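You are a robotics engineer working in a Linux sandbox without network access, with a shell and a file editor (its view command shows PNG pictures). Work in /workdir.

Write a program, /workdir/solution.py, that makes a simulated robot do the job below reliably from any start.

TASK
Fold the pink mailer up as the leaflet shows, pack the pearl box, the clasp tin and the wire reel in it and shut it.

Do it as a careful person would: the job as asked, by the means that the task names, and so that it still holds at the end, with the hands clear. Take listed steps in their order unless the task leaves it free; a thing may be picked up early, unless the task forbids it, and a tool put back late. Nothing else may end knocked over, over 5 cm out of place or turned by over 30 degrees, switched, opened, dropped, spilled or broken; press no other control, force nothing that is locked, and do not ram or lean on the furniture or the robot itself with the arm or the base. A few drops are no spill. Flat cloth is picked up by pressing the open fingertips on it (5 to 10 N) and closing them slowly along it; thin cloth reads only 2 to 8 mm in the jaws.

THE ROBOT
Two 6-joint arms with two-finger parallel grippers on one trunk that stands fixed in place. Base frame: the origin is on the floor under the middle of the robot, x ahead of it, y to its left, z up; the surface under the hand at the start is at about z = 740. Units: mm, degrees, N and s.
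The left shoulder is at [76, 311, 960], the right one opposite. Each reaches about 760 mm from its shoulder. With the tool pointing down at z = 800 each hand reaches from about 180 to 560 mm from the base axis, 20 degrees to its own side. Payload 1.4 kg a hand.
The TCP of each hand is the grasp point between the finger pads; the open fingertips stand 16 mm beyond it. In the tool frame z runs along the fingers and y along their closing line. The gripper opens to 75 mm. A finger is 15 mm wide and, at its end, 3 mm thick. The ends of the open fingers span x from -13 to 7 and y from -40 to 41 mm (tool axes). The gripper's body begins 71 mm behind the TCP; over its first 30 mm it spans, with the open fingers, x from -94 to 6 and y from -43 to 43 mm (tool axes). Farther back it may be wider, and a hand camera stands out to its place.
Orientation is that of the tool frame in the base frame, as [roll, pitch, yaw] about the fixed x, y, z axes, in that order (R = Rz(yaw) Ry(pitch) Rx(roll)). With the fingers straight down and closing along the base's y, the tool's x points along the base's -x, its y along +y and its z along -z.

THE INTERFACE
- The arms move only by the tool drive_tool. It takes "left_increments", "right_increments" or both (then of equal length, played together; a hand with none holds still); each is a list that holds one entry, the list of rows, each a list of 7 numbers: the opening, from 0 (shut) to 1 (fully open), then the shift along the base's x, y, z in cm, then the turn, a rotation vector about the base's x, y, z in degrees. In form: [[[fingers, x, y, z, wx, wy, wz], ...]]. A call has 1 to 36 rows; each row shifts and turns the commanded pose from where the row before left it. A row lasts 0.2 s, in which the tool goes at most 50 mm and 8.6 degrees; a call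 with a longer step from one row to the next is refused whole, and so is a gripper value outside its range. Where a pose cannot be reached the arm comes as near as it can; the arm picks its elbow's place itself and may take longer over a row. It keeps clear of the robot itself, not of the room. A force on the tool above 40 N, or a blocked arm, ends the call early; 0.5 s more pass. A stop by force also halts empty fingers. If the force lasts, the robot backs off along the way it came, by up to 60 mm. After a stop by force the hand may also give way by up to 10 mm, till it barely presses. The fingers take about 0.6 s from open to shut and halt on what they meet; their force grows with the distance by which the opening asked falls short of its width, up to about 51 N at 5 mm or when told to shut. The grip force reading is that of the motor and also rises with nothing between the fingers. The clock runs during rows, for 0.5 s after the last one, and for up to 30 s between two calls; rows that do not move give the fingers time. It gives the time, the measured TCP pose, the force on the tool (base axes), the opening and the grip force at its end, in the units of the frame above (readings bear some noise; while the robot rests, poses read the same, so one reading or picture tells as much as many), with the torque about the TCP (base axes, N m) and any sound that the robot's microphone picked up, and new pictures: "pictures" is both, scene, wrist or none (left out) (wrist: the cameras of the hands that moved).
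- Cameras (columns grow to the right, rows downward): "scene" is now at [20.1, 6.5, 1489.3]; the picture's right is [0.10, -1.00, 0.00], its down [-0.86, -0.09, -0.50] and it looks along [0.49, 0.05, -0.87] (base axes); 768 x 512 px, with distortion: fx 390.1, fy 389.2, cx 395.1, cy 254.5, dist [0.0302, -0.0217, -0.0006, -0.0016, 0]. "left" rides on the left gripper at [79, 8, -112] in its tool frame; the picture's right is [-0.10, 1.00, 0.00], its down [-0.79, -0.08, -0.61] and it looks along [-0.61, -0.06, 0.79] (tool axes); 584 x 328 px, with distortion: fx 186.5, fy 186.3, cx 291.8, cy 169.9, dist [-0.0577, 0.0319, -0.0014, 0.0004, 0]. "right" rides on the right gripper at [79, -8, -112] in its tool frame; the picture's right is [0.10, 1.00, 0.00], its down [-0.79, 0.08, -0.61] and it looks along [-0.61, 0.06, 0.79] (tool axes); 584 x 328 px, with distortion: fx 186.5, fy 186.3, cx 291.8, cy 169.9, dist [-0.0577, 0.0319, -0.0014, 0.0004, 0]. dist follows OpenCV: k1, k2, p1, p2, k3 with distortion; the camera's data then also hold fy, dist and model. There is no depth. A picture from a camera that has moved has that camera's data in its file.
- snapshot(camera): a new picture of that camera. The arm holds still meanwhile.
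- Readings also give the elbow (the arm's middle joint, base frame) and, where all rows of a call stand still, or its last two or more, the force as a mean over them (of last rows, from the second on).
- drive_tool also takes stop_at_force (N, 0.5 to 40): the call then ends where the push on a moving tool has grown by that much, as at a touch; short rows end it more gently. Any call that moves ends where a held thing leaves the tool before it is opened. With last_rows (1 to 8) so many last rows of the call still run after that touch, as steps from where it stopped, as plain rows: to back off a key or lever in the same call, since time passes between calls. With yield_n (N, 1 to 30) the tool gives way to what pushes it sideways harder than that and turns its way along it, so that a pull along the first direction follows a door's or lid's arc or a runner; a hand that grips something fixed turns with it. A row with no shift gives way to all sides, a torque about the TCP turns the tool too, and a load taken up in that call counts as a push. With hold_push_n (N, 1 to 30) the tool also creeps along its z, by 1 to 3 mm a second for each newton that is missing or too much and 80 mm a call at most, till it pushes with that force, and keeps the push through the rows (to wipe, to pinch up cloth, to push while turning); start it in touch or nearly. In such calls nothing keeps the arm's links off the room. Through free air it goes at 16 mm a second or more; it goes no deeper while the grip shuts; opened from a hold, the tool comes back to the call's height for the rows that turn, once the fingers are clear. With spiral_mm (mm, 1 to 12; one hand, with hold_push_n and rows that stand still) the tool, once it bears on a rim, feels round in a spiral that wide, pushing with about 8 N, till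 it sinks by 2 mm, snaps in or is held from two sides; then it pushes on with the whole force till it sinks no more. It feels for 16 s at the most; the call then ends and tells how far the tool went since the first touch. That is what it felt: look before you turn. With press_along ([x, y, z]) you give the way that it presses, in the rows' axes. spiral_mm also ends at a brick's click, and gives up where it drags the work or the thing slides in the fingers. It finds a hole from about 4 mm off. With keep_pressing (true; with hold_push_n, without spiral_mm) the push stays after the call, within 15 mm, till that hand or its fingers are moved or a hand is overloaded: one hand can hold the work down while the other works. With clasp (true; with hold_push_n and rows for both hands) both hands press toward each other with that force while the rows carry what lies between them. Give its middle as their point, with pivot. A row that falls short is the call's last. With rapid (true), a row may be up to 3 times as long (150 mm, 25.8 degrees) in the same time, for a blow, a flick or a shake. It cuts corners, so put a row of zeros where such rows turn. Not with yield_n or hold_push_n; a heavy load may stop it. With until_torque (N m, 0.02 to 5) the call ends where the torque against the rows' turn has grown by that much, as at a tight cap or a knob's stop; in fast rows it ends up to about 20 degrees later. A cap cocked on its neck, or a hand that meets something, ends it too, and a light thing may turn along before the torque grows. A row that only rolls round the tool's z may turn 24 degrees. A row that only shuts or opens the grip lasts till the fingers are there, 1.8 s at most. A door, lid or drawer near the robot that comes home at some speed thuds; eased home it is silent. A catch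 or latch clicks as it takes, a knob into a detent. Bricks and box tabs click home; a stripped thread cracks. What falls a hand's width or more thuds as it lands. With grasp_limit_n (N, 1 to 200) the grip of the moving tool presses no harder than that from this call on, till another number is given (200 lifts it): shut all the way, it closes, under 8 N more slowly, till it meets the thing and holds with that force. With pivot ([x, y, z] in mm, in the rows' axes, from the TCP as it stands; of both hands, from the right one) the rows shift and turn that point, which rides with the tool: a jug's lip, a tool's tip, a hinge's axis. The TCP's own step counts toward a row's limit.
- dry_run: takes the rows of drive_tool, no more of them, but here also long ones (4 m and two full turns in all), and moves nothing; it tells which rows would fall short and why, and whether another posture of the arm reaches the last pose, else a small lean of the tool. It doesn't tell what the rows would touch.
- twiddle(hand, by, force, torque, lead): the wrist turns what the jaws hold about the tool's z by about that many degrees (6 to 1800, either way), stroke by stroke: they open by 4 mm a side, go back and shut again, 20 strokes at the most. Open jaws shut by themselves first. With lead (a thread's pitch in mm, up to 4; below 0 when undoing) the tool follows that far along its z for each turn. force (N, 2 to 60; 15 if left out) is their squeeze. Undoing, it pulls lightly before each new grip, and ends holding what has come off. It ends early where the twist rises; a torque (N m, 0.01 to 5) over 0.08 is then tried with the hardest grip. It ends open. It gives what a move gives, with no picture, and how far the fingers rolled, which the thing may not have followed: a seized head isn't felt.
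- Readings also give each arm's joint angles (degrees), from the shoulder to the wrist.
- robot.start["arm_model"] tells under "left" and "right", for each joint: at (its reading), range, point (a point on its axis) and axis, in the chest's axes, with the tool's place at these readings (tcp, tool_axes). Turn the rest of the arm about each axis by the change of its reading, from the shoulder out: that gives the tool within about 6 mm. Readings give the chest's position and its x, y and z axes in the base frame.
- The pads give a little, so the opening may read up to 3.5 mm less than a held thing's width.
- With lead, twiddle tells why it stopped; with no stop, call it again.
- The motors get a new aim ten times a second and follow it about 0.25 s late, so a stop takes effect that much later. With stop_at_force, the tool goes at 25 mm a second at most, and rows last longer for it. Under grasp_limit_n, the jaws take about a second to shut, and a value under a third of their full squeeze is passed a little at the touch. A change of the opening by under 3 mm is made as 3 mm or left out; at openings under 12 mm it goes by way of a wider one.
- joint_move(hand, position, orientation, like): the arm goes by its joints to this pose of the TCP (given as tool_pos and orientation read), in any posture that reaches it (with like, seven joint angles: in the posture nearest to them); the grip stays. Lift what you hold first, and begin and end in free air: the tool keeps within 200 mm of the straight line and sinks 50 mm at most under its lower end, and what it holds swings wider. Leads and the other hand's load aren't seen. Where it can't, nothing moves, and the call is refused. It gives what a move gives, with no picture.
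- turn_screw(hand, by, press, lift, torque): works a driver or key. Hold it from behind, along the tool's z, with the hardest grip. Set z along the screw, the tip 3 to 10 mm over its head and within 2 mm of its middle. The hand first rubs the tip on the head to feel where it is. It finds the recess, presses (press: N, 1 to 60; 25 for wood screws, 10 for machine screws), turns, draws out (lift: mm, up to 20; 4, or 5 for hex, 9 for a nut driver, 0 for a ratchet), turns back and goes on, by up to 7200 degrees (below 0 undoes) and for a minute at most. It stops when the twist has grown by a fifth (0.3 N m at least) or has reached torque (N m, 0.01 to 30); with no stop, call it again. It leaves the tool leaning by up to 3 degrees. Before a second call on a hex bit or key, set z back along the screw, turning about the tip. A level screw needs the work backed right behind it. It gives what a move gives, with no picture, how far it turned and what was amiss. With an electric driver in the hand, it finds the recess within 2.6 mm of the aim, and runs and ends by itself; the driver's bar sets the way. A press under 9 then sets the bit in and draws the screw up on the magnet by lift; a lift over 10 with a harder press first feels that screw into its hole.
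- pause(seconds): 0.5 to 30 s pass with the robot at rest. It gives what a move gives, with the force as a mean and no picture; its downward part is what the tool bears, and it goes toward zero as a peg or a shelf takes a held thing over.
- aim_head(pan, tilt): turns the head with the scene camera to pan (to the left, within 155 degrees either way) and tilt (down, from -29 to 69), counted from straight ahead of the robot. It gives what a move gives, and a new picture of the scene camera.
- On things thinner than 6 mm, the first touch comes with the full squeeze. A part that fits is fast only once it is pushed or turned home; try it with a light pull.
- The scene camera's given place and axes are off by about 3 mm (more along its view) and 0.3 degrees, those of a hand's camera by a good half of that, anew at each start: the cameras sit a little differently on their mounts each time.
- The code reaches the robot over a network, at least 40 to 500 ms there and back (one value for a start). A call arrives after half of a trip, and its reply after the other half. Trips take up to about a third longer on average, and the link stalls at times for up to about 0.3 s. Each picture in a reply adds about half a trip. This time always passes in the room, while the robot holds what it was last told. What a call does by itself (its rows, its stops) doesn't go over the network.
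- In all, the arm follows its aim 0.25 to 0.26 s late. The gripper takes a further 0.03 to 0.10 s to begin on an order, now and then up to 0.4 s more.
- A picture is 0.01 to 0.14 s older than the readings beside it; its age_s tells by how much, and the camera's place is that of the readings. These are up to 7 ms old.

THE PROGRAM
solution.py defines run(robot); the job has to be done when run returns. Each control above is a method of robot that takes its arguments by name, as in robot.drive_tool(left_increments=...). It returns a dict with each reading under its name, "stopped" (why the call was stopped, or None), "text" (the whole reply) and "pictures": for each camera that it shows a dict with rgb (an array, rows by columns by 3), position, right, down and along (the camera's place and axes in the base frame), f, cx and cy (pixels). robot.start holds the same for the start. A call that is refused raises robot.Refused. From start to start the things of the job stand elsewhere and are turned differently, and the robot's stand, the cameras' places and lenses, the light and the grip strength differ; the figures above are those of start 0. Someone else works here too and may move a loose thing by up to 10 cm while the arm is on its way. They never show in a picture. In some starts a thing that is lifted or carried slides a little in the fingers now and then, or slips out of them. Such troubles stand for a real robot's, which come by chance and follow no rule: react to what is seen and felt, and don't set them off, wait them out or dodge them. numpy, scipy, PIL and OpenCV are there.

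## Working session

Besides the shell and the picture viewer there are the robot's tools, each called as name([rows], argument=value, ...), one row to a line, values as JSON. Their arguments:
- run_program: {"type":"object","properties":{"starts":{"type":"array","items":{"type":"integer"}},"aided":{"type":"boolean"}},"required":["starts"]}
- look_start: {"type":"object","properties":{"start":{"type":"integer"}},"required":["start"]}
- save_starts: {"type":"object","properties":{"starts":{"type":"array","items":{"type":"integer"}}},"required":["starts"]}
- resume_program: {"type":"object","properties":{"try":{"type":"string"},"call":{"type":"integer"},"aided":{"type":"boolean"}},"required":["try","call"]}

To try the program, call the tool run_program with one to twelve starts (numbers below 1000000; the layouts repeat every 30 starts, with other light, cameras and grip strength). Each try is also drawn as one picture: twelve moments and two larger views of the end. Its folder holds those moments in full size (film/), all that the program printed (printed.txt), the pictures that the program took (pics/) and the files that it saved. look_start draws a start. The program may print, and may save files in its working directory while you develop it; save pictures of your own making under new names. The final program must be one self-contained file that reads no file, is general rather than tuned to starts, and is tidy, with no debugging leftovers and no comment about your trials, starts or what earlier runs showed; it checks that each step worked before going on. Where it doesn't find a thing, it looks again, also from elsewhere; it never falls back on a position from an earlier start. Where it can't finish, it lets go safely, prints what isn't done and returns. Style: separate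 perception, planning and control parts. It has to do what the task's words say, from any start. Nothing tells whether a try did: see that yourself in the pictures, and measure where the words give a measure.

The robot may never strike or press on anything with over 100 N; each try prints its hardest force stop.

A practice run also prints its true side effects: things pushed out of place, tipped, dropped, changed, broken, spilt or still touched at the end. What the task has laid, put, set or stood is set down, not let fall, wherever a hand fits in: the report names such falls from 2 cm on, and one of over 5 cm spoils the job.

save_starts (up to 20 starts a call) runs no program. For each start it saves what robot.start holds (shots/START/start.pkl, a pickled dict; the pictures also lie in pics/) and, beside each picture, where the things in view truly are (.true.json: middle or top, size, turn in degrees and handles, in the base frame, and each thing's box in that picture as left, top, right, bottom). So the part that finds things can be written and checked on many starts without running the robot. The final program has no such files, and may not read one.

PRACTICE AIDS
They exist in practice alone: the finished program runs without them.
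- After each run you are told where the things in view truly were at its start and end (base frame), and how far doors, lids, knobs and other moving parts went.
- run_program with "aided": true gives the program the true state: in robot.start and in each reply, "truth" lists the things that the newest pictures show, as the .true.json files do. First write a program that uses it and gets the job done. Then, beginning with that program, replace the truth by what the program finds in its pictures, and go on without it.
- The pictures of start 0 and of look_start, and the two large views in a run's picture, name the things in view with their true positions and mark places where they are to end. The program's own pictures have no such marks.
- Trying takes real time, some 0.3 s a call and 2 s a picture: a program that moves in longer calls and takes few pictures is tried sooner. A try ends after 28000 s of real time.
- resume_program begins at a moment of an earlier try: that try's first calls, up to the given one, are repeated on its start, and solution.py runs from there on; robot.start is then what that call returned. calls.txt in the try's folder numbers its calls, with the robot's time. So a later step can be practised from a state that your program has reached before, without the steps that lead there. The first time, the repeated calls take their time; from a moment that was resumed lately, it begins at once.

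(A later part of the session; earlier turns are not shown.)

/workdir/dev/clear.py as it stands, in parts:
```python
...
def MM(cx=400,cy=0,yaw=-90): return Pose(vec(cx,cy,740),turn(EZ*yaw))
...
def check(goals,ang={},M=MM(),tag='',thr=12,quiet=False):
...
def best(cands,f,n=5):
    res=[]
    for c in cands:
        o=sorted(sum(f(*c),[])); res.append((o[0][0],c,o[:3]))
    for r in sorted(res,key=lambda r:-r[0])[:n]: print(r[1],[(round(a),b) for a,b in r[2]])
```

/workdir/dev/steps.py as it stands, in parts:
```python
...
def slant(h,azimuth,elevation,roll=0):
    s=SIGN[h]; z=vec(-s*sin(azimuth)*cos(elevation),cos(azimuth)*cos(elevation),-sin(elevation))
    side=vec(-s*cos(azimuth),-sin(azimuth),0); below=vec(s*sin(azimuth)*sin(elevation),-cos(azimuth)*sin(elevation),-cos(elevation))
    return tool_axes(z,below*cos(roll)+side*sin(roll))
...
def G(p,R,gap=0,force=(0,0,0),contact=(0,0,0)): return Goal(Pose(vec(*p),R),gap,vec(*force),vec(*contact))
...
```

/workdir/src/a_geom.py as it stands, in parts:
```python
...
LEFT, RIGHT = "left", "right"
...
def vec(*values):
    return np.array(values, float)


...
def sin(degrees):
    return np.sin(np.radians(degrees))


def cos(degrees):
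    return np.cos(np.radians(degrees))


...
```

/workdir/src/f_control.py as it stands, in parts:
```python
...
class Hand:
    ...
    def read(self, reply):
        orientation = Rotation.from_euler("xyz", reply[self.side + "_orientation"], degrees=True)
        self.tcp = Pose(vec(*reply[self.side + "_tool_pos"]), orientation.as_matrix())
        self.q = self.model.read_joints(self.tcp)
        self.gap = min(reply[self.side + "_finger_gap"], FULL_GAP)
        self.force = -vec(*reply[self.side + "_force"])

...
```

```bash
cd /workdir && cat > dev/t.py <<'EOF'
exec(open('/workdir/dev/clear.py').read())
W='back wall'; M=MM(392)
base={'front wall':88,'left front ear':-16,'right front ear':-16,'left inner wall':19,'right inner wall':19}
for r,ph,X,th,lid,wing in ((138,4.5,150,12,0,0),(138,5,122,10,0,15),(130,14,105,9,7,15),(110,26,82,21,11,15),(85,38,76,36,8,10),(66,52,74,52,2,8),(60,70,74,70,0,8),(58,90,72,90,0,8),(58,102,72,102,0,8),(58,125,72,125,0,8),(58,150,72,150,0,8)):
    print('r',r,'phi',ph)
    p=vec(X,56.5+r*cos(ph)+4.5*sin(ph),1.5+r*sin(ph)-4.5*cos(ph)); e=np.interp(th,(135,150),(0,-33))
    def f(az,el,roll):
        g=G(p,slant(RIGHT,az,el,roll))
        o=check({RIGHT:g},{**base,W:th,'lid':lid,'right lid wing':wing,'right back ear':e},M,quiet=True)
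        return [[x if x[1] not in('r.finger-right lid wing','r.finger-lid') else (x[0]+10,x[1]) for x in o if x[1]!='r.finger-back wall']]
    best(itertools.product((60,70,80,90,100,110),(8,14,20,26,33,42),(90,)),f,3)
EOF
python3 dev/t.py | sed 's/r\.//g; s/right //g'
```

```text
r 138 phi 4.5
(60, 42, 90) [(32, 'finger-lid wing'), (34, 'body-table'), (45, 'joint')]
(70, 42, 90) [(28, 'joint'), (33, 'finger-lid wing'), (34, 'body-table')]
(70, 33, 90) [(19, 'body-table'), (34, 'joint'), (36, 'finger-lid wing')]
r 138 phi 5
(70, 33, 90) [(20, 'body-table'), (21, 'finger-lid wing'), (36, 'joint')]
(60, 33, 90) [(19, 'finger-lid wing'), (20, 'body-table'), (47, 'motor-table')]
(70, 42, 90) [(17, 'finger-lid wing'), (29, 'joint'), (35, 'body-table')]
r 130 phi 14
(70, 14, 90) [(8, 'body-table'), (9, 'finger-lid wing'), (23, 'cam-inner wall')]
(80, 14, 90) [(8, 'body-table'), (12, 'finger-lid wing'), (21, 'joint')]
(80, 20, 90) [(7, 'finger-lid wing'), (18, 'body-table'), (26, 'joint')]
r 110 phi 26
(90, 8, 90) [(12, 'joint'), (13, 'finger-lid wing'), (15, 'body-table')]
(90, 14, 90) [(8, 'finger-lid wing'), (13, 'joint'), (23, 'finger-lid')]
(80, 8, 90) [(8, 'finger-lid wing'), (15, 'body-table'), (19, 'joint')]
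r 85 phi 38
(90, 8, 90) [(10, 'finger-lid wing'), (12, 'joint'), (17, 'body-lid wing')]
(90, 14, 90) [(6, 'finger-lid wing'), (13, 'body-lid wing'), (17, 'finger-lid')]
(80, 8, 90) [(5, 'finger-lid wing'), (15, 'finger-back ear'), (18, 'finger-lid')]
r 66 phi 52
(90, 8, 90) [(7, 'finger-back ear'), (12, 'finger-lid wing'), (13, 'joint')]
(90, 14, 90) [(6, 'finger-back ear'), (8, 'finger-lid wing'), (9, 'body-lid wing')]
(80, 14, 90) [(4, 'finger-back ear'), (5, 'finger-lid wing'), (15, 'finger-lid')]
r 60 phi 70
(100, 14, 90) [(8, 'finger-back ear'), (9, 'body-lid wing'), (14, 'finger-lid wing')]
(100, 8, 90) [(5, 'joint'), (7, 'finger-back ear'), (14, 'finger-lid wing')]
(90, 8, 90) [(5, 'finger-back ear'), (13, 'joint'), (15, 'finger-lid wing')]
r 58 phi 90
(110, 42, 90) [(13, 'finger-back ear'), (15, 'body-lid wing'), (17, 'finger-lid')]
(110, 33, 90) [(12, 'finger-back ear'), (16, 'joint'), (18, 'finger-lid')]
(100, 42, 90) [(9, 'body-lid wing'), (11, 'finger-back ear'), (15, 'finger-lid')]
r 58 phi 102
(110, 42, 90) [(14, 'finger-back ear'), (20, 'finger-lid'), (21, 'finger-lid wing')]
(110, 33, 90) [(13, 'finger-back ear'), (21, 'finger-lid'), (21, 'finger-lid wing')]
(110, 26, 90) [(12, 'finger-back ear'), (18, 'joint'), (21, 'finger-lid')]
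r 58 phi 125
(110, 42, 90) [(15, 'finger-back ear'), (23, 'finger-lid'), (24, 'finger-lid wing')]
(110, 33, 90) [(14, 'finger-back ear'), (22, 'finger-lid'), (24, 'finger-lid wing')]
(100, 42, 90) [(14, 'finger-back ear'), (21, 'finger-lid'), (21, 'finger-lid wing')]
r 58 phi 150
(110, 42, 90) [(16, 'finger-back ear'), (23, 'body-back ear'), (25, 'finger-lid')]
(100, 42, 90) [(15, 'finger-back ear'), (23, 'finger-lid'), (24, 'finger-lid wing')]
(80, 42, 90) [(15, 'finger-back ear'), (20, 'finger-lid'), (20, 'finger-lid wing')]
```

```bash
cd /workdir && ls && ls src dev runs | head -150
```

```text
__pycache__
dev
geo0.py
ortho0.py
pics
runs
shots
solution.py
src
start0
dev:
c1.py
c2.py
c3.py
c4.py
c5.py
c6.py
c7.py
cal.pkl
calib.txt
cam.py
clear.py
e1.py
e10.py
e11.py
e12.py
e13.py
e14.py
e15.py
e16.py
e17.py
e18.py
e2.py
e3.py
e4.py
e5.py
e6.py
e7.py
e8.py
e9.py
flat.py
h.py
kin.py
last.sh
lib0.py
lib1.py
mk.sh
model.py
mont.py
off.py
steps.py
t.py
t1.py
t2.py
t3.py
t4.py
t5.py

runs:
003_start8
004_start8
005_start8
006_start8
007_start8
008_start6
009_start8
010_start6
011_start8
012_start15
012_start27
012_start8
013_start8
014_start8
015_start8
016_start8
017_start8
018_start8
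019_start8
020_start8
021_start8
022_start8
023_start8
024_start8
025_start15
025_start27
025_start8
026_start8
027_start8
028_start8
029_start8
030_start8
031_start8
032_start8
033_start8
034_start8
035_start8
036_start8
037_start8

src:
a_geom.py
b_arm.py
c_mailer.py
f_control.py
```

```bash
cd /workdir && cat src/a_geom.py src/b_arm.py src/c_mailer.py
```

```text
"""Folds a roll-end mailer from its flat blank, packs three things in it and shuts it.

Parts: geometry and models, perception, planning, control, and the job itself.
Units are mm, degrees and N. The mailer's own frame has X to the right of someone
who faces its front wall, Y towards the lid and Z up from the table.
"""
from dataclasses import dataclass, field, replace

import cv2
import numpy as np
from scipy.ndimage import map_coordinates
from scipy.optimize import least_squares
from scipy.spatial.transform import Rotation

TABLE_Z = 740.0
LEFT, RIGHT = "left", "right"
SIDES = (LEFT, RIGHT)
SIGN = {LEFT: -1, RIGHT: 1}
OTHER = {LEFT: RIGHT, RIGHT: LEFT}
EX, EY, EZ = np.eye(3)


class Failure(Exception):
    """A step of the job cannot be finished."""


# ======================================================================================
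# Geometry
# ======================================================================================

def vec(*values):
    return np.array(values, float)


def unit(v):
    v = np.asarray(v, float)
    return v / np.linalg.norm(v)


def sin(degrees):
    return np.sin(np.radians(degrees))


def cos(degrees):
    return np.cos(np.radians(degrees))


def wrap(degrees, period=360.0):
    return (degrees + period / 2) % period - period / 2


def turn(rotation_vector):
    """Rotation matrix of a rotation vector in degrees."""
    return cv2.Rodrigues(np.radians(np.asarray(rotation_vector, float)))[0]


def turn_vector(matrix):
    return Rotation.from_matrix(matrix).as_rotvec(degrees=True)


def tool_axes(along, camera_side):
    """Tool orientation with the fingers pointing along a direction and the camera to one side."""
    z = unit(along)
    x = unit(np.asarray(camera_side, float) - z * (z @ camera_side))
    return np.column_stack([x, np.cross(z, x), z])


@dataclass
class Pose:
    p: np.ndarray
    R: np.ndarray = field(default_factory=lambda: np.eye(3))

    def __matmul__(self, other):
        return Pose(self.p + self.R @ other.p, self.R @ other.R)

    def inverse(self):
        return Pose(-self.R.T @ self.p, self.R.T)

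    def apply(self, points):
        return np.asarray(points, float) @ self.R.T + self.p

    def shifted(self, offset):
        return Pose(self.p + offset, self.R)

    def turned(self, rotation_vector, about):
        R = turn(rotation_vector)
        return Pose(about + R @ (self.p - about), R @ self.R)

    def towards(self, other, share):
        return Pose(self.p + share * (other.p - self.p),
                    turn(share * turn_vector(other.R @ self.R.T)) @ self.R)


# ======================================================================================
# Model of an arm
# ======================================================================================

JOINT_LOW = vec(-148, -88, 20, -88, 2, -118)
JOINT_HIGH = vec(173, 118, 175, 88, 178, 118)
JOINT_STIFFNESS = vec(80, 80, 80, 10, 10, 10) * 1000 * np.pi / 180    # N mm per degree
JOINT_FRICTION = vec(0.12, 0.37, 0.22, 0.29, 0.27, 0.2)                # degrees of lag
UNSEEN_FLEX = 0.06    # share of a joint's wind-up that lies beyond its motor's reading
UPPER_ARM, FOREARM, WRIST_LINK = 264.0, vec(-60, 0, 245), 74.0
WRIST_TO_TCP = vec(44.2, 0, 166.2)
TCP_TO_TIP = Pose(vec(3, 0, 15))
FULL_GAP = 75.0


class ArmModel:
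    """Kinematics of one arm, as its motors read it and as it truly stands.

    The errors are six joint offsets, the shift and tilt of the arm's foot, and the
    shift and tilt of the hand camera on its mount.
    """

    ERROR_SPREAD = vec(1.2, 2, 2.5, 3, 2, 2, 5, 5, 4, 0.8, 0.8, 1.7, 1.7, 2.2, 0.2, 0.2)

    def __init__(self, side):
        self.sign = SIGN[side]
        self.foot = vec(60, -300 * self.sign, 960)
        self.errors = np.zeros(16)

    def chain(self, q):
        """Points on the six joint axes, the axes, and the TCP's pose."""
        R = turn(EZ * self.sign * q[0])
        shoulder, pitch_axis = self.foot + 20 * R[:, 0], R[:, 1]
        R = R @ turn(EY * q[1])
        elbow = shoulder + UPPER_ARM * R[:, 2]
        R = R @ turn(EY * q[2])
        wrist = elbow + R @ FOREARM
        R = R @ turn(EY * q[3])
        knuckle, swing_axis = wrist + WRIST_LINK * R[:, 2], self.sign * R[:, 0]
        R = R @ turn(EX * self.sign * (q[4] - 90)) @ turn(EZ * self.sign * q[5])
        points = np.array([self.foot, shoulder, elbow, wrist, knuckle, knuckle])
        axes = np.array([self.sign * EZ, pitch_axis, pitch_axis, pitch_axis, swing_axis,
                         self.sign * R[:, 2]])
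        return points, axes, Pose(knuckle + R @ WRIST_TO_TCP, R)

    def read_tcp(self, q):
        return self.chain(q)[2]

    def read_joints(self, tcp):
        """Joint angles for a TCP pose as it is read; a pose too far off gives a straight elbow."""
        knuckle = tcp.p - tcp.R @ WRIST_TO_TCP - self.foot
        heading = np.degrees(np.arctan2(knuckle[1], knuckle[0]))
        plane = turn(EZ * heading)
        along = plane.T @ tcp.R[:, 2]
        pitch = np.degrees(np.arctan2(along[0], along[2])) % 360
        swing = -np.degrees(np.arcsin(np.clip(along[1], -1, 1)))
        wrist = plane.T @ knuckle - 20 * EX - WRIST_LINK * vec(sin(pitch), 0, cos(pitch))
        forearm = np.linalg.norm(FOREARM)
        bend = np.arccos(np.clip((wrist @ wrist - UPPER_ARM ** 2 - forearm ** 2)
                                 / (2 * UPPER_ARM * forearm), -1, 1))
        shoulder = np.degrees(np.arctan2(wrist[0], wrist[2])
                              - np.arctan2(forearm * np.sin(bend), UPPER_ARM + forearm * np.cos(bend)))
        elbow = np.degrees(bend + np.arctan2(-FOREARM[0], FOREARM[2]))
        roll = (plane @ turn(EY * pitch) @ turn(EX * swing)).T @ tcp.R
        return vec(self.sign * heading, shoulder, elbow, pitch - shoulder - elbow,
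                   90 + self.sign * swing, self.sign * np.degrees(np.arctan2(roll[1, 0], roll[0, 0])))

    def footing(self, errors):
        tilt = turn([errors[9], errors[10], 0])
        return Pose(self.foot + errors[6:9] - tilt @ self.foot, tilt)

    def tip(self, q, errors=None):
        """True pose of the point between the fingertips at these joint readings."""
        errors = self.errors if errors is None else errors
        return self.footing(errors) @ self.read_tcp(q + errors[:6]) @ TCP_TO_TIP

    def joints(self, tip):
        """Joint readings at which the fingertips truly have this pose."""
        tcp = self.footing(self.errors).inverse() @ tip @ TCP_TO_TIP.inverse()
        return self.read_joints(tcp) - self.errors[:6]

    def camera(self, q, mount, errors=None):
        """True pose of the hand camera, whose given pose in the tool's frame is mount."""
        errors = self.errors if errors is None else errors
        true_mount = Pose(mount.p + errors[11:14], mount.R @ turn([errors[14], errors[15], 0]))
        return self.tip(q, errors) @ TCP_TO_TIP.inverse() @ true_mount

    def margin(self, tip):
        """Degrees that the joints have left to their limits at this pose."""
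        q = self.joints(tip)
        return min((q - JOINT_LOW).min(), (JOINT_HIGH - q).min())

    def jacobian(self, q, point):
        """Shift of a point on the tool (mm) and turn of the tool per degree of each joint."""
        points, axes, _ = self.chain(q)
        return np.vstack([np.radians(np.cross(axes, point - points)).T, axes.T])

    def wind_up(self, q, force, point):
        """How far the soft joints must be aimed past q to exert this force at this point."""
        return np.degrees(self.jacobian(q, point)[:3].T @ force) / JOINT_STIFFNESS


# ======================================================================================
# Model of the mailer
# ======================================================================================

CARD = 3.0
HALF_WIDTH, HALF_DEPTH, WALL = 98.2, 56.5, 63.0
FRONT, BACK = "front", "back"
END_SIGN = {FRONT: -1, BACK: 1}


@dataclass
class Panel:
    """A panel of the flat blank: it hangs on its parent by a crease and reaches outward from it."""
    parent: str
    crease: np.ndarray
    outward: np.ndarray
    outline: np.ndarray

    @property
    def axis(self):
        return np.cross(self.outward, EZ)

    @property
    def length(self):
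        return ((self.outline - self.crease) @ self.outward).max()


def blank_panels():
    def panel(parent, crease, outward, outline):
        return Panel(parent, vec(*crease, 0), outward, np.array([(x, y, 0.0) for x, y in outline]))

    def mirrored(half):
        return half + [(-x, y) for x, y in half[::-1]]

    notch = [(11.5 * sin(a), -119.5 + 11.5 * cos(a)) for a in (12, 38, 64, 90)]
    corner = [(63 + 20 * cos(a), 266 + 20 * sin(a)) for a in np.linspace(0, 90, 5)]
    ear = [(95, 58.5), (143, 58.5), (147, 62), (147, 104), (124, 118), (95, 118)]
    panels = {
        "base": panel(None, (0, 0), EY, mirrored([(98.2, -56.5), (98.2, 56.5)])),
        "front wall": panel("base", (0, -56.5), -EY, mirrored(notch + [(95, -119.5), (95, -56.5)])),
        "back wall": panel("base", (0, 56.5), EY, mirrored([(95, 56.5), (95, 119.5)])),
        "lid": panel("back wall", (0, 119.5), EY, mirrored([(87, 119.5), (87, 229)])),
        "tuck": panel("lid", (0, 229), EY, mirrored([(83, 229)] + corner))}
    for side, sign in SIGN.items():
        for name, parent, crease, outline in (
                ("front ear", "front wall", (95, -88), [(x, -y) for x, y in ear[::-1]]),
                ("back ear", "back wall", (95, 88), ear),
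                ("outer wall", "base", (98.2, 0),
                 [(98.2, -57.5), (161.2, -57.5), (161.2, 57.5), (98.2, 57.5)]),
                ("wall top", side + " outer wall", (161.2, 0),
                 [(161.2, -57.5), (168.1, -54), (168.1, 54), (161.2, 57.5)]),
                ("inner wall", side + " wall top", (168.1, 0),
                 [(168.1, -54), (230, -52), (230, 52), (168.1, 54)]),
                ("lid wing", "lid", (87, 190),
                 [(87, 122), (100, 126), (114, 136), (127, 152), (137, 173), (138, 207), (87, 224)])):
            panels[f"{side} {name}"] = panel(parent, (sign * crease[0], crease[1]), sign * EX,
                                             [(sign * x, y) for x, y in outline[::sign]])
    return panels


PANELS = blank_panels()
CREASES = [name for name in PANELS if name != "base"]


@dataclass
class Mailer:
    """Where the mailer lies and how far each crease is folded."""
    frame: Pose
    angles: dict = field(default_factory=lambda: dict.fromkeys(CREASES, 0.0))

    def folded(self, angles):
        return Mailer(self.frame, {**self.angles, **angles})

    def placements(self):
        """For each panel, the pose that takes its middle plane from the blank to the mailer's frame."""
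        poses = {"base": Pose(EZ * CARD / 2)}
        for name in CREASES:
            panel = PANELS[name]
            fold = Pose(np.zeros(3)).turned(panel.axis * self.angles[name], panel.crease)
            poses[name] = poses[panel.parent] @ fold
        return poses

    def face(self, name):
        """A panel's frame: at its crease, x along the crease, y outward, z the way it folds."""
        panel = PANELS[name]
        return self.placements()[name] @ Pose(panel.crease, np.column_stack([panel.axis, panel.outward, EZ]))
```

```bash
cd /workdir && cat src/f_control.py dev/h.py dev/steps.py dev/mk.sh dev/last.sh
```

```text
# ======================================================================================
# Control
# ======================================================================================

@dataclass
class Goal:
    """Where the fingertips are to be, how far apart, and the force that they are to exert.

    The force acts at `contact`, a point in the frame of the fingertips.
    """
    pose: Pose
    gap: float = 0.0
    force: np.ndarray = field(default_factory=lambda: np.zeros(3))
    contact: np.ndarray = field(default_factory=lambda: np.zeros(3))

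    def towards(self, other, share):
        def mix(a, b):
            return a + share * (np.asarray(b, float) - a)
        return Goal(self.pose.towards(other.pose, share), other.gap,
                    mix(self.force, other.force), mix(self.contact, other.contact))

    def seen_from(self, frame):
        """This goal, given in a frame, in the coordinates that the frame is given in."""
        return replace(self, pose=frame @ self.pose, force=frame.R @ self.force)


class Hand:
    """State of one arm: what it was last told and what it last read."""

    def __init__(self, side, reply):
        self.side = side
        self.model = ArmModel(side)
        self.read(reply)
        self.aim, self.trim = self.q.copy(), np.zeros(6)
        self.goal = Goal(self.tip, self.gap)

    def read(self, reply):
        orientation = Rotation.from_euler("xyz", reply[self.side + "_orientation"], degrees=True)
        self.tcp = Pose(vec(*reply[self.side + "_tool_pos"]), orientation.as_matrix())
        self.q = self.model.read_joints(self.tcp)
        self.gap = min(reply[self.side + "_finger_gap"], FULL_GAP)
        self.force = -vec(*reply[self.side + "_force"])

    @property
    def tip(self):
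        return self.model.tip(self.q - UNSEEN_FLEX * (self.aim - self.q))

    def forget_aim(self):
        """After a stop the robot goes on from where it stands, not from where it was sent."""
        self.aim = self.q.copy()
        self.trim = np.zeros(6)
        self.goal = Goal(self.tip, self.goal.gap)

    def aim_for(self, goal):
        q = self.model.joints(goal.pose)
        q = q + (1 + UNSEEN_FLEX) * self.model.wind_up(q, goal.force, goal.pose.apply(goal.contact))
        return np.clip(q, JOINT_LOW + 2, JOINT_HIGH - 2)


class Motion:
    """Moves the two soft arms along goals for their true fingertips."""

    ROW_TIME, MAX_ROWS = 0.2, 36

    def __init__(self, robot):
        self.robot = robot
        self.hands = {side: Hand(side, robot.start) for side in SIDES}
        self.reply = robot.start

    def __getitem__(self, side):
        return self.hands[side]

    def _rows(self, hand, aims):
        """Rows of drive_tool that lead through these (joint aim, gap) pairs."""
        rows, before = [], hand.model.read_tcp(hand.aim)
        for q, gap in aims:
            after = hand.model.read_tcp(q)
            shift, spin = after.p - before.p, turn_vector(after.R @ before.R.T)
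            parts = int(max(np.linalg.norm(shift) / 48, np.linalg.norm(spin) / 8.4)) + 1
            rows += [[float(v) for v in (gap / FULL_GAP, *shift / parts / 10, *spin / parts)]] * parts
            before = after
        return rows

    def _play(self, aims, rest=0, **options):
        rows = {side: self._rows(self[side], aims[side]) for side in aims}
        count = max(len(r) for r in rows.values()) + rest
        for side, r in rows.items():
            r += [[r[-1][0]] + [0.0] * 6] * (count - len(r))
            self[side].aim = aims[side][-1][0]
        for first in range(0, count, self.MAX_ROWS):
            self.reply = self.robot.drive_tool(
                **{side + "_increments": [r[first:first + self.MAX_ROWS]] for side, r in rows.items()},
                **options)
            for hand in self.hands.values():
                hand.read(self.reply)
            if self.reply["stopped"] or "short" in self.reply["text"]:
                for side in SIDES if self.reply["stopped"] else rows:
                    self[side].forget_aim()
                return False
        return True

    def move(self, paths, speed=120.0, rest=0, keep_trim=False, **options):
        """Leads the hands along straight lines through lists of goals, in step with each other."""
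        aims = {side: [] for side in paths}
        for index in range(max(len(goals) for goals in paths.values())):
            legs = {side: (self[side].goal, goals[min(index, len(goals) - 1)])
                    for side, goals in paths.items()}
            length = max(max(np.linalg.norm(b.pose.p - a.pose.p),
                             3 * np.linalg.norm(turn_vector(b.pose.R @ a.pose.R.T)),
                             3 * np.linalg.norm(b.force - a.force)) for a, b in legs.values())
            count = int(length / (speed * self.ROW_TIME)) + 1
            for side, (a, b) in legs.items():
                aims[side] += [(self[side].aim_for(a.towards(b, (k + 1) / count)), b.gap)
                               for k in range(count)]
                self[side].goal = b
        for side, path in aims.items():
            hand, old_trim = self[side], self[side].trim
            if not keep_trim:
                last_leg = path[-1][0] - (path[-3][0] if len(path) > 2 else hand.aim - old_trim)
                hand.trim = JOINT_FRICTION * np.tanh(last_leg / 0.5)
            aims[side] = [(q + old_trim + (hand.trim - old_trim) * (k + 1) / len(path), gap)
                          for k, (q, gap) in enumerate(path)]
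        return self._play(aims, rest, **options)

    def travel(self, goals, **options):
        """Takes the hands through free air to one goal each, joint by joint."""
        for _ in range(3):
            arrived = self._swing(goals, **options)
            astray = [side for side in goals if np.abs(self[side].aim - self[side].q).max() > 1.2]
            for side in astray:
                self[side].forget_aim()
            if not arrived or not astray:
                break
        return arrived

    def _swing(self, goals, **options):
        ends = {side: self[side].aim_for(goal) for side, goal in goals.items()}
        count = int(max(np.linalg.norm((ends[side] - self[side].aim) * vec(1.4, 1.4, 1.3, 1.2, 1, 1))
                        for side in goals) / 7) + 2
        shares = np.linspace(0, 1, count + 1)[1:]
        shares = (shares + shares ** 2 * (3 - 2 * shares)) / 2
        aims = {}
        for side, goal in goals.items():
            hand, way = self[side], ends[side] - self[side].aim
            hand.goal, hand.trim = goal, JOINT_FRICTION * np.tanh(way / 0.5)
            aims[side] = [(hand.aim + s * (way + hand.trim), goal.gap) for s in shares]
        return self._play(aims, **options)

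    def settle(self, *sides, tolerance=1.2, tries=3, ignore=None):
        """Trims the aims till the fingertips are at their goals, but for the direction `ignore`."""
        for _ in range(tries):
            aims = {}
            for side in sides:
                hand = self[side]
                tip, goal = hand.tip, hand.goal.pose
                miss, twist = goal.p - tip.p, turn_vector(goal.R @ tip.R.T)
                if ignore is not None:
                    miss = miss - ignore * (miss @ ignore)
                if np.linalg.norm(miss) > tolerance or np.linalg.norm(twist) > tolerance:
                    step = hand.model.joints(Pose(tip.p + miss, goal.R)) - hand.model.joints(tip)
                    step *= min(1.0, 4.0 / np.abs(step).max())
                    hand.trim = hand.trim + step
                    aims[side] = [(hand.aim + step / 2, hand.goal.gap), (hand.aim + step, hand.goal.gap)]
            if not aims:
                return
            self._play(aims)

    def set_gap(self, gaps, limit=None):
        """Opens or shuts the fingers where the hands stand, and waits for them."""
        for side, gap in gaps.items():
            self[side].goal = replace(self[side].goal, gap=gap)
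        options = {} if limit is None else {"grasp_limit_n": limit}
        self._play({side: [(self[side].aim, gap)] for side, gap in gaps.items()}, rest=3, **options)


import pickle, base64
np.set_printoptions(precision=1, suppress=True, linewidth=200)
def short(n):
    n=n[12:]
    return 'tuck' if 'tuck' in n else n
def abbr(n): return ''.join(w[0] for w in n.split()).upper() if ' ' in n else n
def things(r):
    t=r.get('truth',[])
    return t['things'] if isinstance(t,dict) else t
class Spy:
    def __init__(s,robot,n=0): s.robot=robot; s.start=robot.start; s.Refused=robot.Refused; s.n=n; s.log=[]; s.tag=''; s.ang={}; s.M=None; s.m=None; s.take(robot.start)
    def take(s,r):
        for x in things(r):
            if x['name']=='pink mailer': s.M=Pose(vec(*x['centre'][:2],740),turn(EZ*x['yaw'])); s.raw=(x['centre'],x['yaw'],x['tilt'])
            elif 'now' in x: s.ang[short(x['name'])]=x['now']
    def __getattr__(s,k):
        def f(**kw):
            r=getattr(s.robot,k)(**kw); s.n+=1; s.take(r)
            s.log.append(dict(n=s.n,tag=s.tag,call=k,r=dict(r),errors={h:s.m[h].model.errors.copy() for h in SIDES} if s.m else None))
            odd=[x for x in r['text'].split('\n') if not x.startswith(('left_','right_','chest','head','time_s','left joints','right joints','stops so far'))]
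            if odd and k!='snapshot': print('   !',s.n,' | '.join(odd)[:260])
            return r
        return f
    def save(s): pickle.dump(s.log,open('log.pkl','wb'))
class X:
    """experiment helper, all in the mailer frame"""
    def __init__(s,robot,start=None,state=None):
        s.spy=Spy(robot); s.m=Motion(s.spy); s.spy.m=s.m; s.M=s.spy.M
        if state:
            d=pickle.loads(base64.b64decode(state)); s.spy.n=d['n']; s.spy.ang=dict(d['ang'],**s.spy.ang); s.M=Pose(*d['M']); s.spy.M=s.spy.M or s.M
            for h in SIDES:
                a=s.m[h]; a.model.errors,a.aim,a.trim,g=d[h]; a.goal=Goal(Pose(g[0],g[1]),*g[2:])
        else:
            for h in SIDES: s.m[h].model.errors=np.array(CALIB[start][h]); s.m[h].forget_aim()
    def ckpt(s,name):
        d=dict(n=s.spy.n,ang=s.spy.ang,M=(s.M.p,s.M.R))
        for h in SIDES: a=s.m[h]; g=a.goal; d[h]=(a.model.errors,a.aim,a.trim,(g.pose.p,g.pose.R,g.gap,g.force,g.contact))
        open(f'ck_{name}.txt','w').write(base64.b64encode(pickle.dumps(d)).decode()); print('CKPT',name,s.spy.n)
    def W(s,h,g):
        w=g.seen_from(s.M); mg=s.m[h].model.margin(w.pose)
        if mg<2: print('   MARGIN',h,g.pose.p,s.m[h].model.joints(w.pose))
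        return w
    def move(s,left=None,right=None,**kw): return s.m.move({h:[s.W(h,g) for g in (p if isinstance(p,list) else [p])] for h,p in ((LEFT,left),(RIGHT,right)) if p is not None},**kw)
    def travel(s,left=None,right=None,**kw): return s.m.travel({h:s.W(h,g) for h,g in ((LEFT,left),(RIGHT,right)) if g is not None},**kw)
    def goal(s,h): return s.m[h].goal.seen_from(s.M.inverse())
    def tip(s,h): return s.M.inverse()@s.m[h].tip
    def sync(s): s.see(); s.M=s.spy.M
    def see(s,*cams):
        for c in cams or ('scene',): s.spy.snapshot(camera=c)
    def show(s,tag,*hs):
        o=f'{s.spy.n} {tag}:'
        for h in hs:
            t=s.tip(h); g=s.goal(h); o+=f' {h[0]} {t.p} e{t.p-g.pose.p} r{turn_vector(t.R@g.pose.R.T)} F{s.M.R.T@s.m[h].force} g{s.m[h].gap}'
        print(o); print('      ',*s.spy.raw,' '.join(f'{abbr(k)}{v:.0f}' for k,v in s.spy.ang.items() if abs(v)>1.5))
def park(x,*hs):
    x.m.travel({h:Goal(Pose(vec(270,-SIGN[h]*400,930),tool_axes(-EZ,-EX)),0) for h in hs})
STARTS= {8: [394.0, -21.0], 27: [449.0, -20.0], 15: [456.0, -76.0]}
def slant(h,azimuth,elevation,roll=0):
    s=SIGN[h]; z=vec(-s*sin(azimuth)*cos(elevation),cos(azimuth)*cos(elevation),-sin(elevation))
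    side=vec(-s*cos(azimuth),-sin(azimuth),0); below=vec(s*sin(azimuth)*sin(elevation),-cos(azimuth)*sin(elevation),-cos(elevation))
    return tool_axes(z,below*cos(roll)+side*sin(roll))
def pressing(R,press,most=0.2):
    z=R[:,2]; hor=vec(z[0],z[1],0)/max(-z[2],0.1); n=np.linalg.norm(hor)
    return press*(hor*min(1,most/max(n,1e-6))-EZ)
def G(p,R,gap=0,force=(0,0,0),contact=(0,0,0)): return Goal(Pose(vec(*p),R),gap,vec(*force),vec(*contact))
def pinch_lift(x,h,edge,out,length,R0,upto=42,press=17,grip=8,off=0,tilt=3,wait=3,trace=False):
    gap=min(75,length+off+8); mid=edge-out*(length+off-gap/2); axis=np.cross(out,EZ)
    P=Pose(mid,R0).turned(axis*-tilt,mid)
    s=np.sign(P.R[:,1]@-out); B=vec(0,s*gap/2,0)
    x.travel(**{h:Goal(P.shifted(EZ*60),gap)})
    x.move(**{h:Goal(P.shifted(EZ*7),gap)}); x.m.settle(h)
    x.move(**{h:[Goal(P,gap,contact=B),Goal(P,gap,pressing(P.R,press,0.15),B*0.6)]},speed=60,keep_trim=True)
    x.m.set_gap({h:0},limit=grip)
    g=x.m[h].gap; P=Pose(x.tip(h).p,P.R); B=vec(0,s*(g/2+2),0); piv=P.apply(B)
    def at(a,f): Q=P.turned(axis*a,piv); return Goal(Q,0,pressing(Q.R,f,0.15),B)
    if trace:
        x.see(h); x.show('shut',h)
        for a in np.linspace(0,upto,6)[1:]: x.move(**{h:at(a,press)},keep_trim=True,speed=70,pictures='wrist'); x.show(f'{a:.0f}',h)
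        x.spy.pause(seconds=wait)
    else: x.move(**{h:[at(a,press) for a in np.linspace(0,upto,6)[1:]]},keep_trim=True,speed=70,rest=wait*5)
    print('pinch',g,x.m[h].gap,x.m[h].force)
    gap=min(75,x.m[h].gap+12); a=upto*0.7; Q=P.turned(axis*a,piv)
    x.move(**{h:[at(a,4),Goal(Q.shifted(EZ*2),gap),Goal(Q.shifted(EZ*5),gap),Goal(Q.shifted(-Q.R[:,2]*30+EZ*10),gap),Goal(Pose(mid+EZ*75,R0),gap)]},keep_trim=True,speed=80)
def hold(x,h,at,R,press=16,gap=0,up=90):
    P=Pose(vec(*at,3),R)
    x.travel(**{h:Goal(P.shifted(-R[:,2]*up+EZ*30),gap)}); x.move(**{h:[Goal(P.shifted(-R[:,2]*up*0.3+EZ*6),gap),Goal(P.shifted(EZ*6),gap)]}); x.m.settle(h,tolerance=2)
    x.move(**{h:[Goal(P.shifted(-EZ),gap),Goal(P,gap,pressing(R,press,0.1))]},speed=80,keep_trim=True); x.show('hold',h)
def unhold(x,h,up=90):
    P=x.tip(h); g=x.goal(h).gap; x.move(**{h:[Goal(P,g),Goal(P.shifted(EZ*8),g),Goal(P.shifted(-P.R[:,2]*up+EZ*30),g)]},speed=100)
def behind(name,ang,point,R,rest=0,lift=4.5,gap=0,lean=0):
    pan=PANELS[name]; P=Mailer(None).folded(ang).placements()[name]; a=ang[name]
    width=np.ptp(pan.outline@pan.axis); r=(vec(*point,0)-pan.crease)@pan.outward
    f=0.026*width*max(0,a-max(rest,0.52*a))/r
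    return Goal(Pose(P.apply(vec(*point,-lift)),R),gap,P.R[:,2]*f+P.R@pan.outward*f*np.tan(np.radians(lean)))
def edge_goal(name,ang,point,R,radial,extra=0,gap=0,shift=(0,0,0),rest=0,low=1.0):
    pan=PANELS[name]; P=Mailer(None).folded(ang).placements()[name]; a=ang[name]
    width=np.ptp(pan.outline@pan.axis); r=(vec(*point,0)-pan.crease)@pan.outward
    f=0.026*width*max(0,a-max(rest,0.45*a))/r+extra
    return Goal(Pose(P.apply(vec(*point,-low))+vec(*shift),R),gap,P.R[:,2]*f-P.R@pan.outward*radial)
def ratchet(x,h,edge,out,length,R0,stages=((7,3),(13,2),(22,1),(42,3)),press=17,grip=8,off=0,tilt=3,trace=False):
    gap=min(75,length+off+8); mid=edge-out*(length+off-gap/2); axis=np.cross(out,EZ)
    P=Pose(mid,R0).turned(axis*-tilt,mid)
    s=np.sign(P.R[:,1]@-out); B=vec(0,s*gap/2,0)
    x.travel(**{h:Goal(P.shifted(EZ*60),gap)})
    x.move(**{h:Goal(P.shifted(EZ*7),gap)}); x.m.settle(h)
    x.move(**{h:[Goal(P,gap,contact=B),Goal(P,gap,pressing(P.R,press,0.15),B*0.6)]},speed=60,keep_trim=True)
    piv=Pose(x.tip(h).p,P.R).apply(B); piv[2]=2
    def at(a,f,g,share=1):
        Q=Pose(piv,turn(axis*a)@P.R); b=vec(0,s*g/2,0); return Goal(Pose(Q.apply(-b),Q.R),0,pressing(Q.R,f,0.15),b*share)
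    for k,(upto,wait) in enumerate(stages):
        x.move(**{h:at(0,press,length+off,0.6)},keep_trim=True,rest=5,grasp_limit_n=grip); g=x.m[h].gap+2
        if trace: x.see(h); x.show('shut',h)
        x.move(**{h:[at(a,press,g) for a in np.linspace(0,upto,4)[1:]]},keep_trim=True,speed=70,rest=wait*5)
        if trace: x.see(h); x.show(f'up {upto}',h)
        if k==len(stages)-1: break
        x.move(**{h:[replace(at(upto,press,gap),gap=gap)]},keep_trim=True,rest=2)
        x.move(**{h:[replace(at(0,press,gap,0.6),gap=gap)]},keep_trim=True,speed=70)
    gap=min(75,x.m[h].gap+12); a=upto*0.7; Q=at(a,4,g).pose
    x.move(**{h:[at(a,4,g),Goal(Q.shifted(EZ*2),gap),Goal(Q.shifted(EZ*5),gap),Goal(Q.shifted(-Q.R[:,2]*30+EZ*10),gap),Goal(Pose(mid+EZ*75,R0),gap)]},keep_trim=True,speed=80)
def pinch2(x,h,edge,out,length,R0,angles,press=17,grip=8,off=0,tilt=3,inward=3,wait=3,trace=False):
    gap=min(75,length+off+8); mid=edge-out*(length+off-gap/2); axis=np.cross(out,EZ)
    P=Pose(mid,R0).turned(axis*-tilt,mid)
    s=np.sign(P.R[:,1]@-out); B=vec(0,s*gap/2,0); side=pressing(R0,press,0.15)
    x.travel(**{h:Goal(P.shifted(EZ*60),gap)})
    x.move(**{h:Goal(P.shifted(EZ*7),gap)}); x.m.settle(h)
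    x.move(**{h:[Goal(P,gap,contact=B),Goal(P,gap,side,B*0.6)]},speed=60,keep_trim=True)
    piv=Pose(x.tip(h).p,P.R).apply(B); piv[2]=2
    def at(a,f,g,share=1):
        Q=Pose(piv,turn(axis*a)@P.R); b=vec(0,s*g/2,0); return Goal(Pose(Q.apply(-b),Q.R),0,(side-out*inward)*f/press,b*share)
    x.move(**{h:at(0,press,length+off,0.6)},keep_trim=True,rest=5,grasp_limit_n=grip); g=x.m[h].gap+2
    if trace:
        x.see(h); x.show('shut',h)
        for a in angles:
            x.move(**{h:at(a,press,g)},keep_trim=True,speed=70,pictures='wrist'); x.show(f'{a:.0f} grip {x.spy.log[-1]["r"][h+"_gripper_force"]}',h)
            if x.m[h].gap<g-15: break
        x.spy.pause(seconds=wait)
    else: x.move(**{h:[at(a,press,g) for a in angles]},keep_trim=True,speed=70,rest=wait*5)
    print('pinch',g-2,x.m[h].gap,x.m[h].force)
    gap=min(75,x.m[h].gap+12); a=angles[-1]*0.7; Q=at(a,4,g).pose
    x.move(**{h:[at(a,4,g),Goal(Q.shifted(EZ*2),gap),Goal(Q.shifted(EZ*5),gap),Goal(Q.shifted(-Q.R[:,2]*30+EZ*10),gap),Goal(Pose(mid+EZ*75,R0),gap)]},keep_trim=True,speed=80)
def front_goal(a,X0=35,rest=20,aim=(0,25)):
    W='front wall'; e=np.interp(a,(20,90,150),(76,72,62)); R=tool_axes(vec(-0.15,cos(e),-sin(e)),EX)
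    P=Mailer(None).folded({W:a}).placements()[W]; M=4.94*max(0,a-max(rest,0.6*(a-12)))
    if a<80:
        edge=P.apply(vec(X0,-119.5,-1.5)); p=edge+R[:,2]*16-EY*5.5; F=EY*M/(63*sin(a)); c=(0,0,-16)
    else:
        p=P.apply(vec(X0,-104,-4.5)); F=P.R[:,2]*M/47.5; c=(0,0,0)
    F=F+EX*F[1]*(aim[0]-X0)/max(aim[1]-p[1],80)
    return G(p,R,0,F,c)
def front_wall(x,top=152,trace=True):
    h=RIGHT
    hold(x,LEFT,(0,25),slant(LEFT,100,60,90))
    g=front_goal(20); s=Goal(g.pose.shifted(-EY*14+EZ*0))
    x.travel(right=Goal(s.pose.shifted(EZ*70))); x.move(right=s); x.m.settle(h,tolerance=2)
    for seq in ((20,30,45),(60,75,90),(105,120,135),(145,top)):
        x.move(right=[front_goal(a) for a in seq],speed=70)
        if trace: x.see(); x.show(f'{seq[-1]}',h)
    x.m.settle(h); x.spy.pause(seconds=8); x.see(); x.show('held',h,LEFT)
    g=front_goal(90,rest=90)
    x.move(right=[front_goal(a,rest=88) for a in (135,120,105,90)]+[Goal(g.pose.shifted(-EY*15)),Goal(g.pose.shifted(-EY*15+EZ*60))],speed=80); x.see(); x.show('off',h)
    unhold(x,LEFT)
def back_goal(a,rest=0,Xs=None,lean=0):
    T=(0,15,30,40,50,62,90,102,120,135,150)
    X=np.interp(a,T,(104,102,99,92,84,80,76,74,72,70,70)) if Xs is None else Xs
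    Y=np.interp(a,T,(92,93,94,94,95,96,99,100,102,104,104))
    az=np.interp(a,T,(86,85,82,84,84,88,95,98,106,110,110)); el=np.interp(a,T,(36,35,30,25,22,19,18,22,30,38,42))
    g=behind('back wall',{'back wall':a},(X,Y),slant(RIGHT,az,el,90),rest=rest,lean=-lean)
    g.force=g.force+Mailer(None).folded({'back wall':a}).placements()['back wall'].R[:,2]*25*cos(a)/40
    return g
def back_wall1(x,trace=True):
    h=RIGHT
    hold(x,LEFT,(15,-12),slant(LEFT,50,70,-40))
    R=slant(h,86,36,90)
    x.travel(right=G((180,92,70),R)); x.move(right=G((156,92,8),R)); x.m.settle(h)
    x.move(right=[G((140,92,8),R),G((120,92,8),R,0,(-0.5,0,0.7)),G((106,92,9),R,0,(-0.5,0,1.2))],speed=40,keep_trim=True)
    if trace: x.see(); x.show('under',h)
    for seq in ((15,30),(40,50),(62,75),(90,102)):
        x.move(right=[back_goal(a) for a in seq],speed=70)
        if trace: x.see(); x.show(f'{seq[-1]}',h)
    x.spy.pause(seconds=4)
    g=back_goal(50,60,80)
    x.move(right=[back_goal(a,60) for a in (90,75,62)]+[g,Goal(g.pose.shifted(EX*90+EZ*15))],speed=80); x.see(); x.show('off',h)
    unhold(x,LEFT)
def back_wall2(x,top=152,trace=True):
    h=RIGHT
    hold(x,LEFT,(-160,-15),slant(LEFT,90,45,0),gap=70)
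    g=back_goal(48,60,80)
    x.travel(right=Goal(g.pose.shifted(EX*90+EZ*15))); x.move(right=g); x.m.settle(h,tolerance=2)
    for seq in ((62,75,90),(102,112,122),(135,145,top)):
        x.move(right=[back_goal(a,58,lean=22) for a in seq],speed=70)
        if trace: x.see(); x.show(f'{seq[-1]}',h)
    x.m.settle(h); x.spy.pause(seconds=8); x.see(); x.show('held',h,LEFT)
    g=back_goal(75,88)
    x.move(right=[back_goal(a,88,lean=22) for a in (135,120,105,90)]+[g,Goal(g.pose.shifted(EX*100+EZ*15))],speed=80); x.see(); x.show('off',h)
    unhold(x,LEFT)
def pinch3(x,h,edge,out,length,R0,stages=((22,3),(50,4)),press=17,grip=12,off=7,tilt=3,inward=5,trace=False):
    gap=min(75,length+off+7); mid=edge-out*(length+off-gap/2); axis=np.cross(out,EZ)
    P=Pose(mid,R0).turned(axis*-tilt,mid)
    s=np.sign(P.R[:,1]@-out); B=vec(0,s*gap/2,0); side=pressing(R0,press,0.15)
    x.travel(**{h:Goal(P.shifted(EZ*60),gap)})
    def at(a,f,g,share=1,inw=1):
        Q=Pose(piv,turn(axis*a)@P.R); b=vec(0,s*g/2,0); return Goal(Pose(Q.apply(-b),Q.R),0,(side-out*inward*inw)*f/press,b*share)
    for k,(upto,wait) in enumerate(stages):
        x.move(**{h:Goal(P.shifted(EZ*7),gap)}); x.m.settle(h)
        x.move(**{h:[Goal(P,gap,contact=B),Goal(P,gap,side,B*0.6)]},speed=60,keep_trim=True)
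        piv=Pose(x.tip(h).p,P.R).apply(B); piv[2]=2
        x.move(**{h:at(0,press,length+off,0.6)},keep_trim=True,rest=7,grasp_limit_n=grip); g=x.m[h].gap+2
        piv=Pose(x.tip(h).p,P.R).apply(vec(0,s*g/2,0)); piv[2]=2
        if trace: x.see(h); x.show('shut',h)
        angles=np.linspace(0,upto,int(upto/8)+2)[1:]
        if trace:
            for a in angles:
                x.move(**{h:at(a,press,g)},keep_trim=True,speed=70,pictures='wrist'); x.show(f'{a:.0f} grip {x.spy.log[-1]["r"][h+"_gripper_force"]}',h)
                if x.m[h].gap<g-20: break
            x.spy.pause(seconds=wait)
        else: x.move(**{h:[at(a,press,g) for a in angles]},keep_trim=True,speed=70,rest=wait*5)
        print('pinch',g-2,x.m[h].gap,x.m[h].force)
        a=upto*0.6; Q=at(a,4,g).pose
        x.move(**{h:[at(a,8,g),replace(at(a,4,g,inw=0),gap=gap),Goal(Q.shifted(EZ*5),gap)]},keep_trim=True,speed=80,rest=1)
    x.move(**{h:[Goal(Q.shifted(-Q.R[:,2]*30+EZ*10),gap),Goal(Pose(mid+EZ*75,R0),gap)]},keep_trim=True,speed=80)
# usage: mk.sh experiment.py [checkpoint file]
cd /workdir
{ cat src/a_geom.py src/b_arm.py src/c_mailer.py src/f_control.py dev/h.py; echo "CALIB=$(cat dev/calib.txt)"; if [ -n "$2" ]; then echo "STATE='$(cat $2)'"; else echo STATE=None; fi; cat dev/steps.py dev/$1; } > solution.py
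python3 -m py_compile solution.py
cd /workdir; cat $(ls -d runs/* | tail -1)/printed.txt | cut -c1-${1:-220}
```

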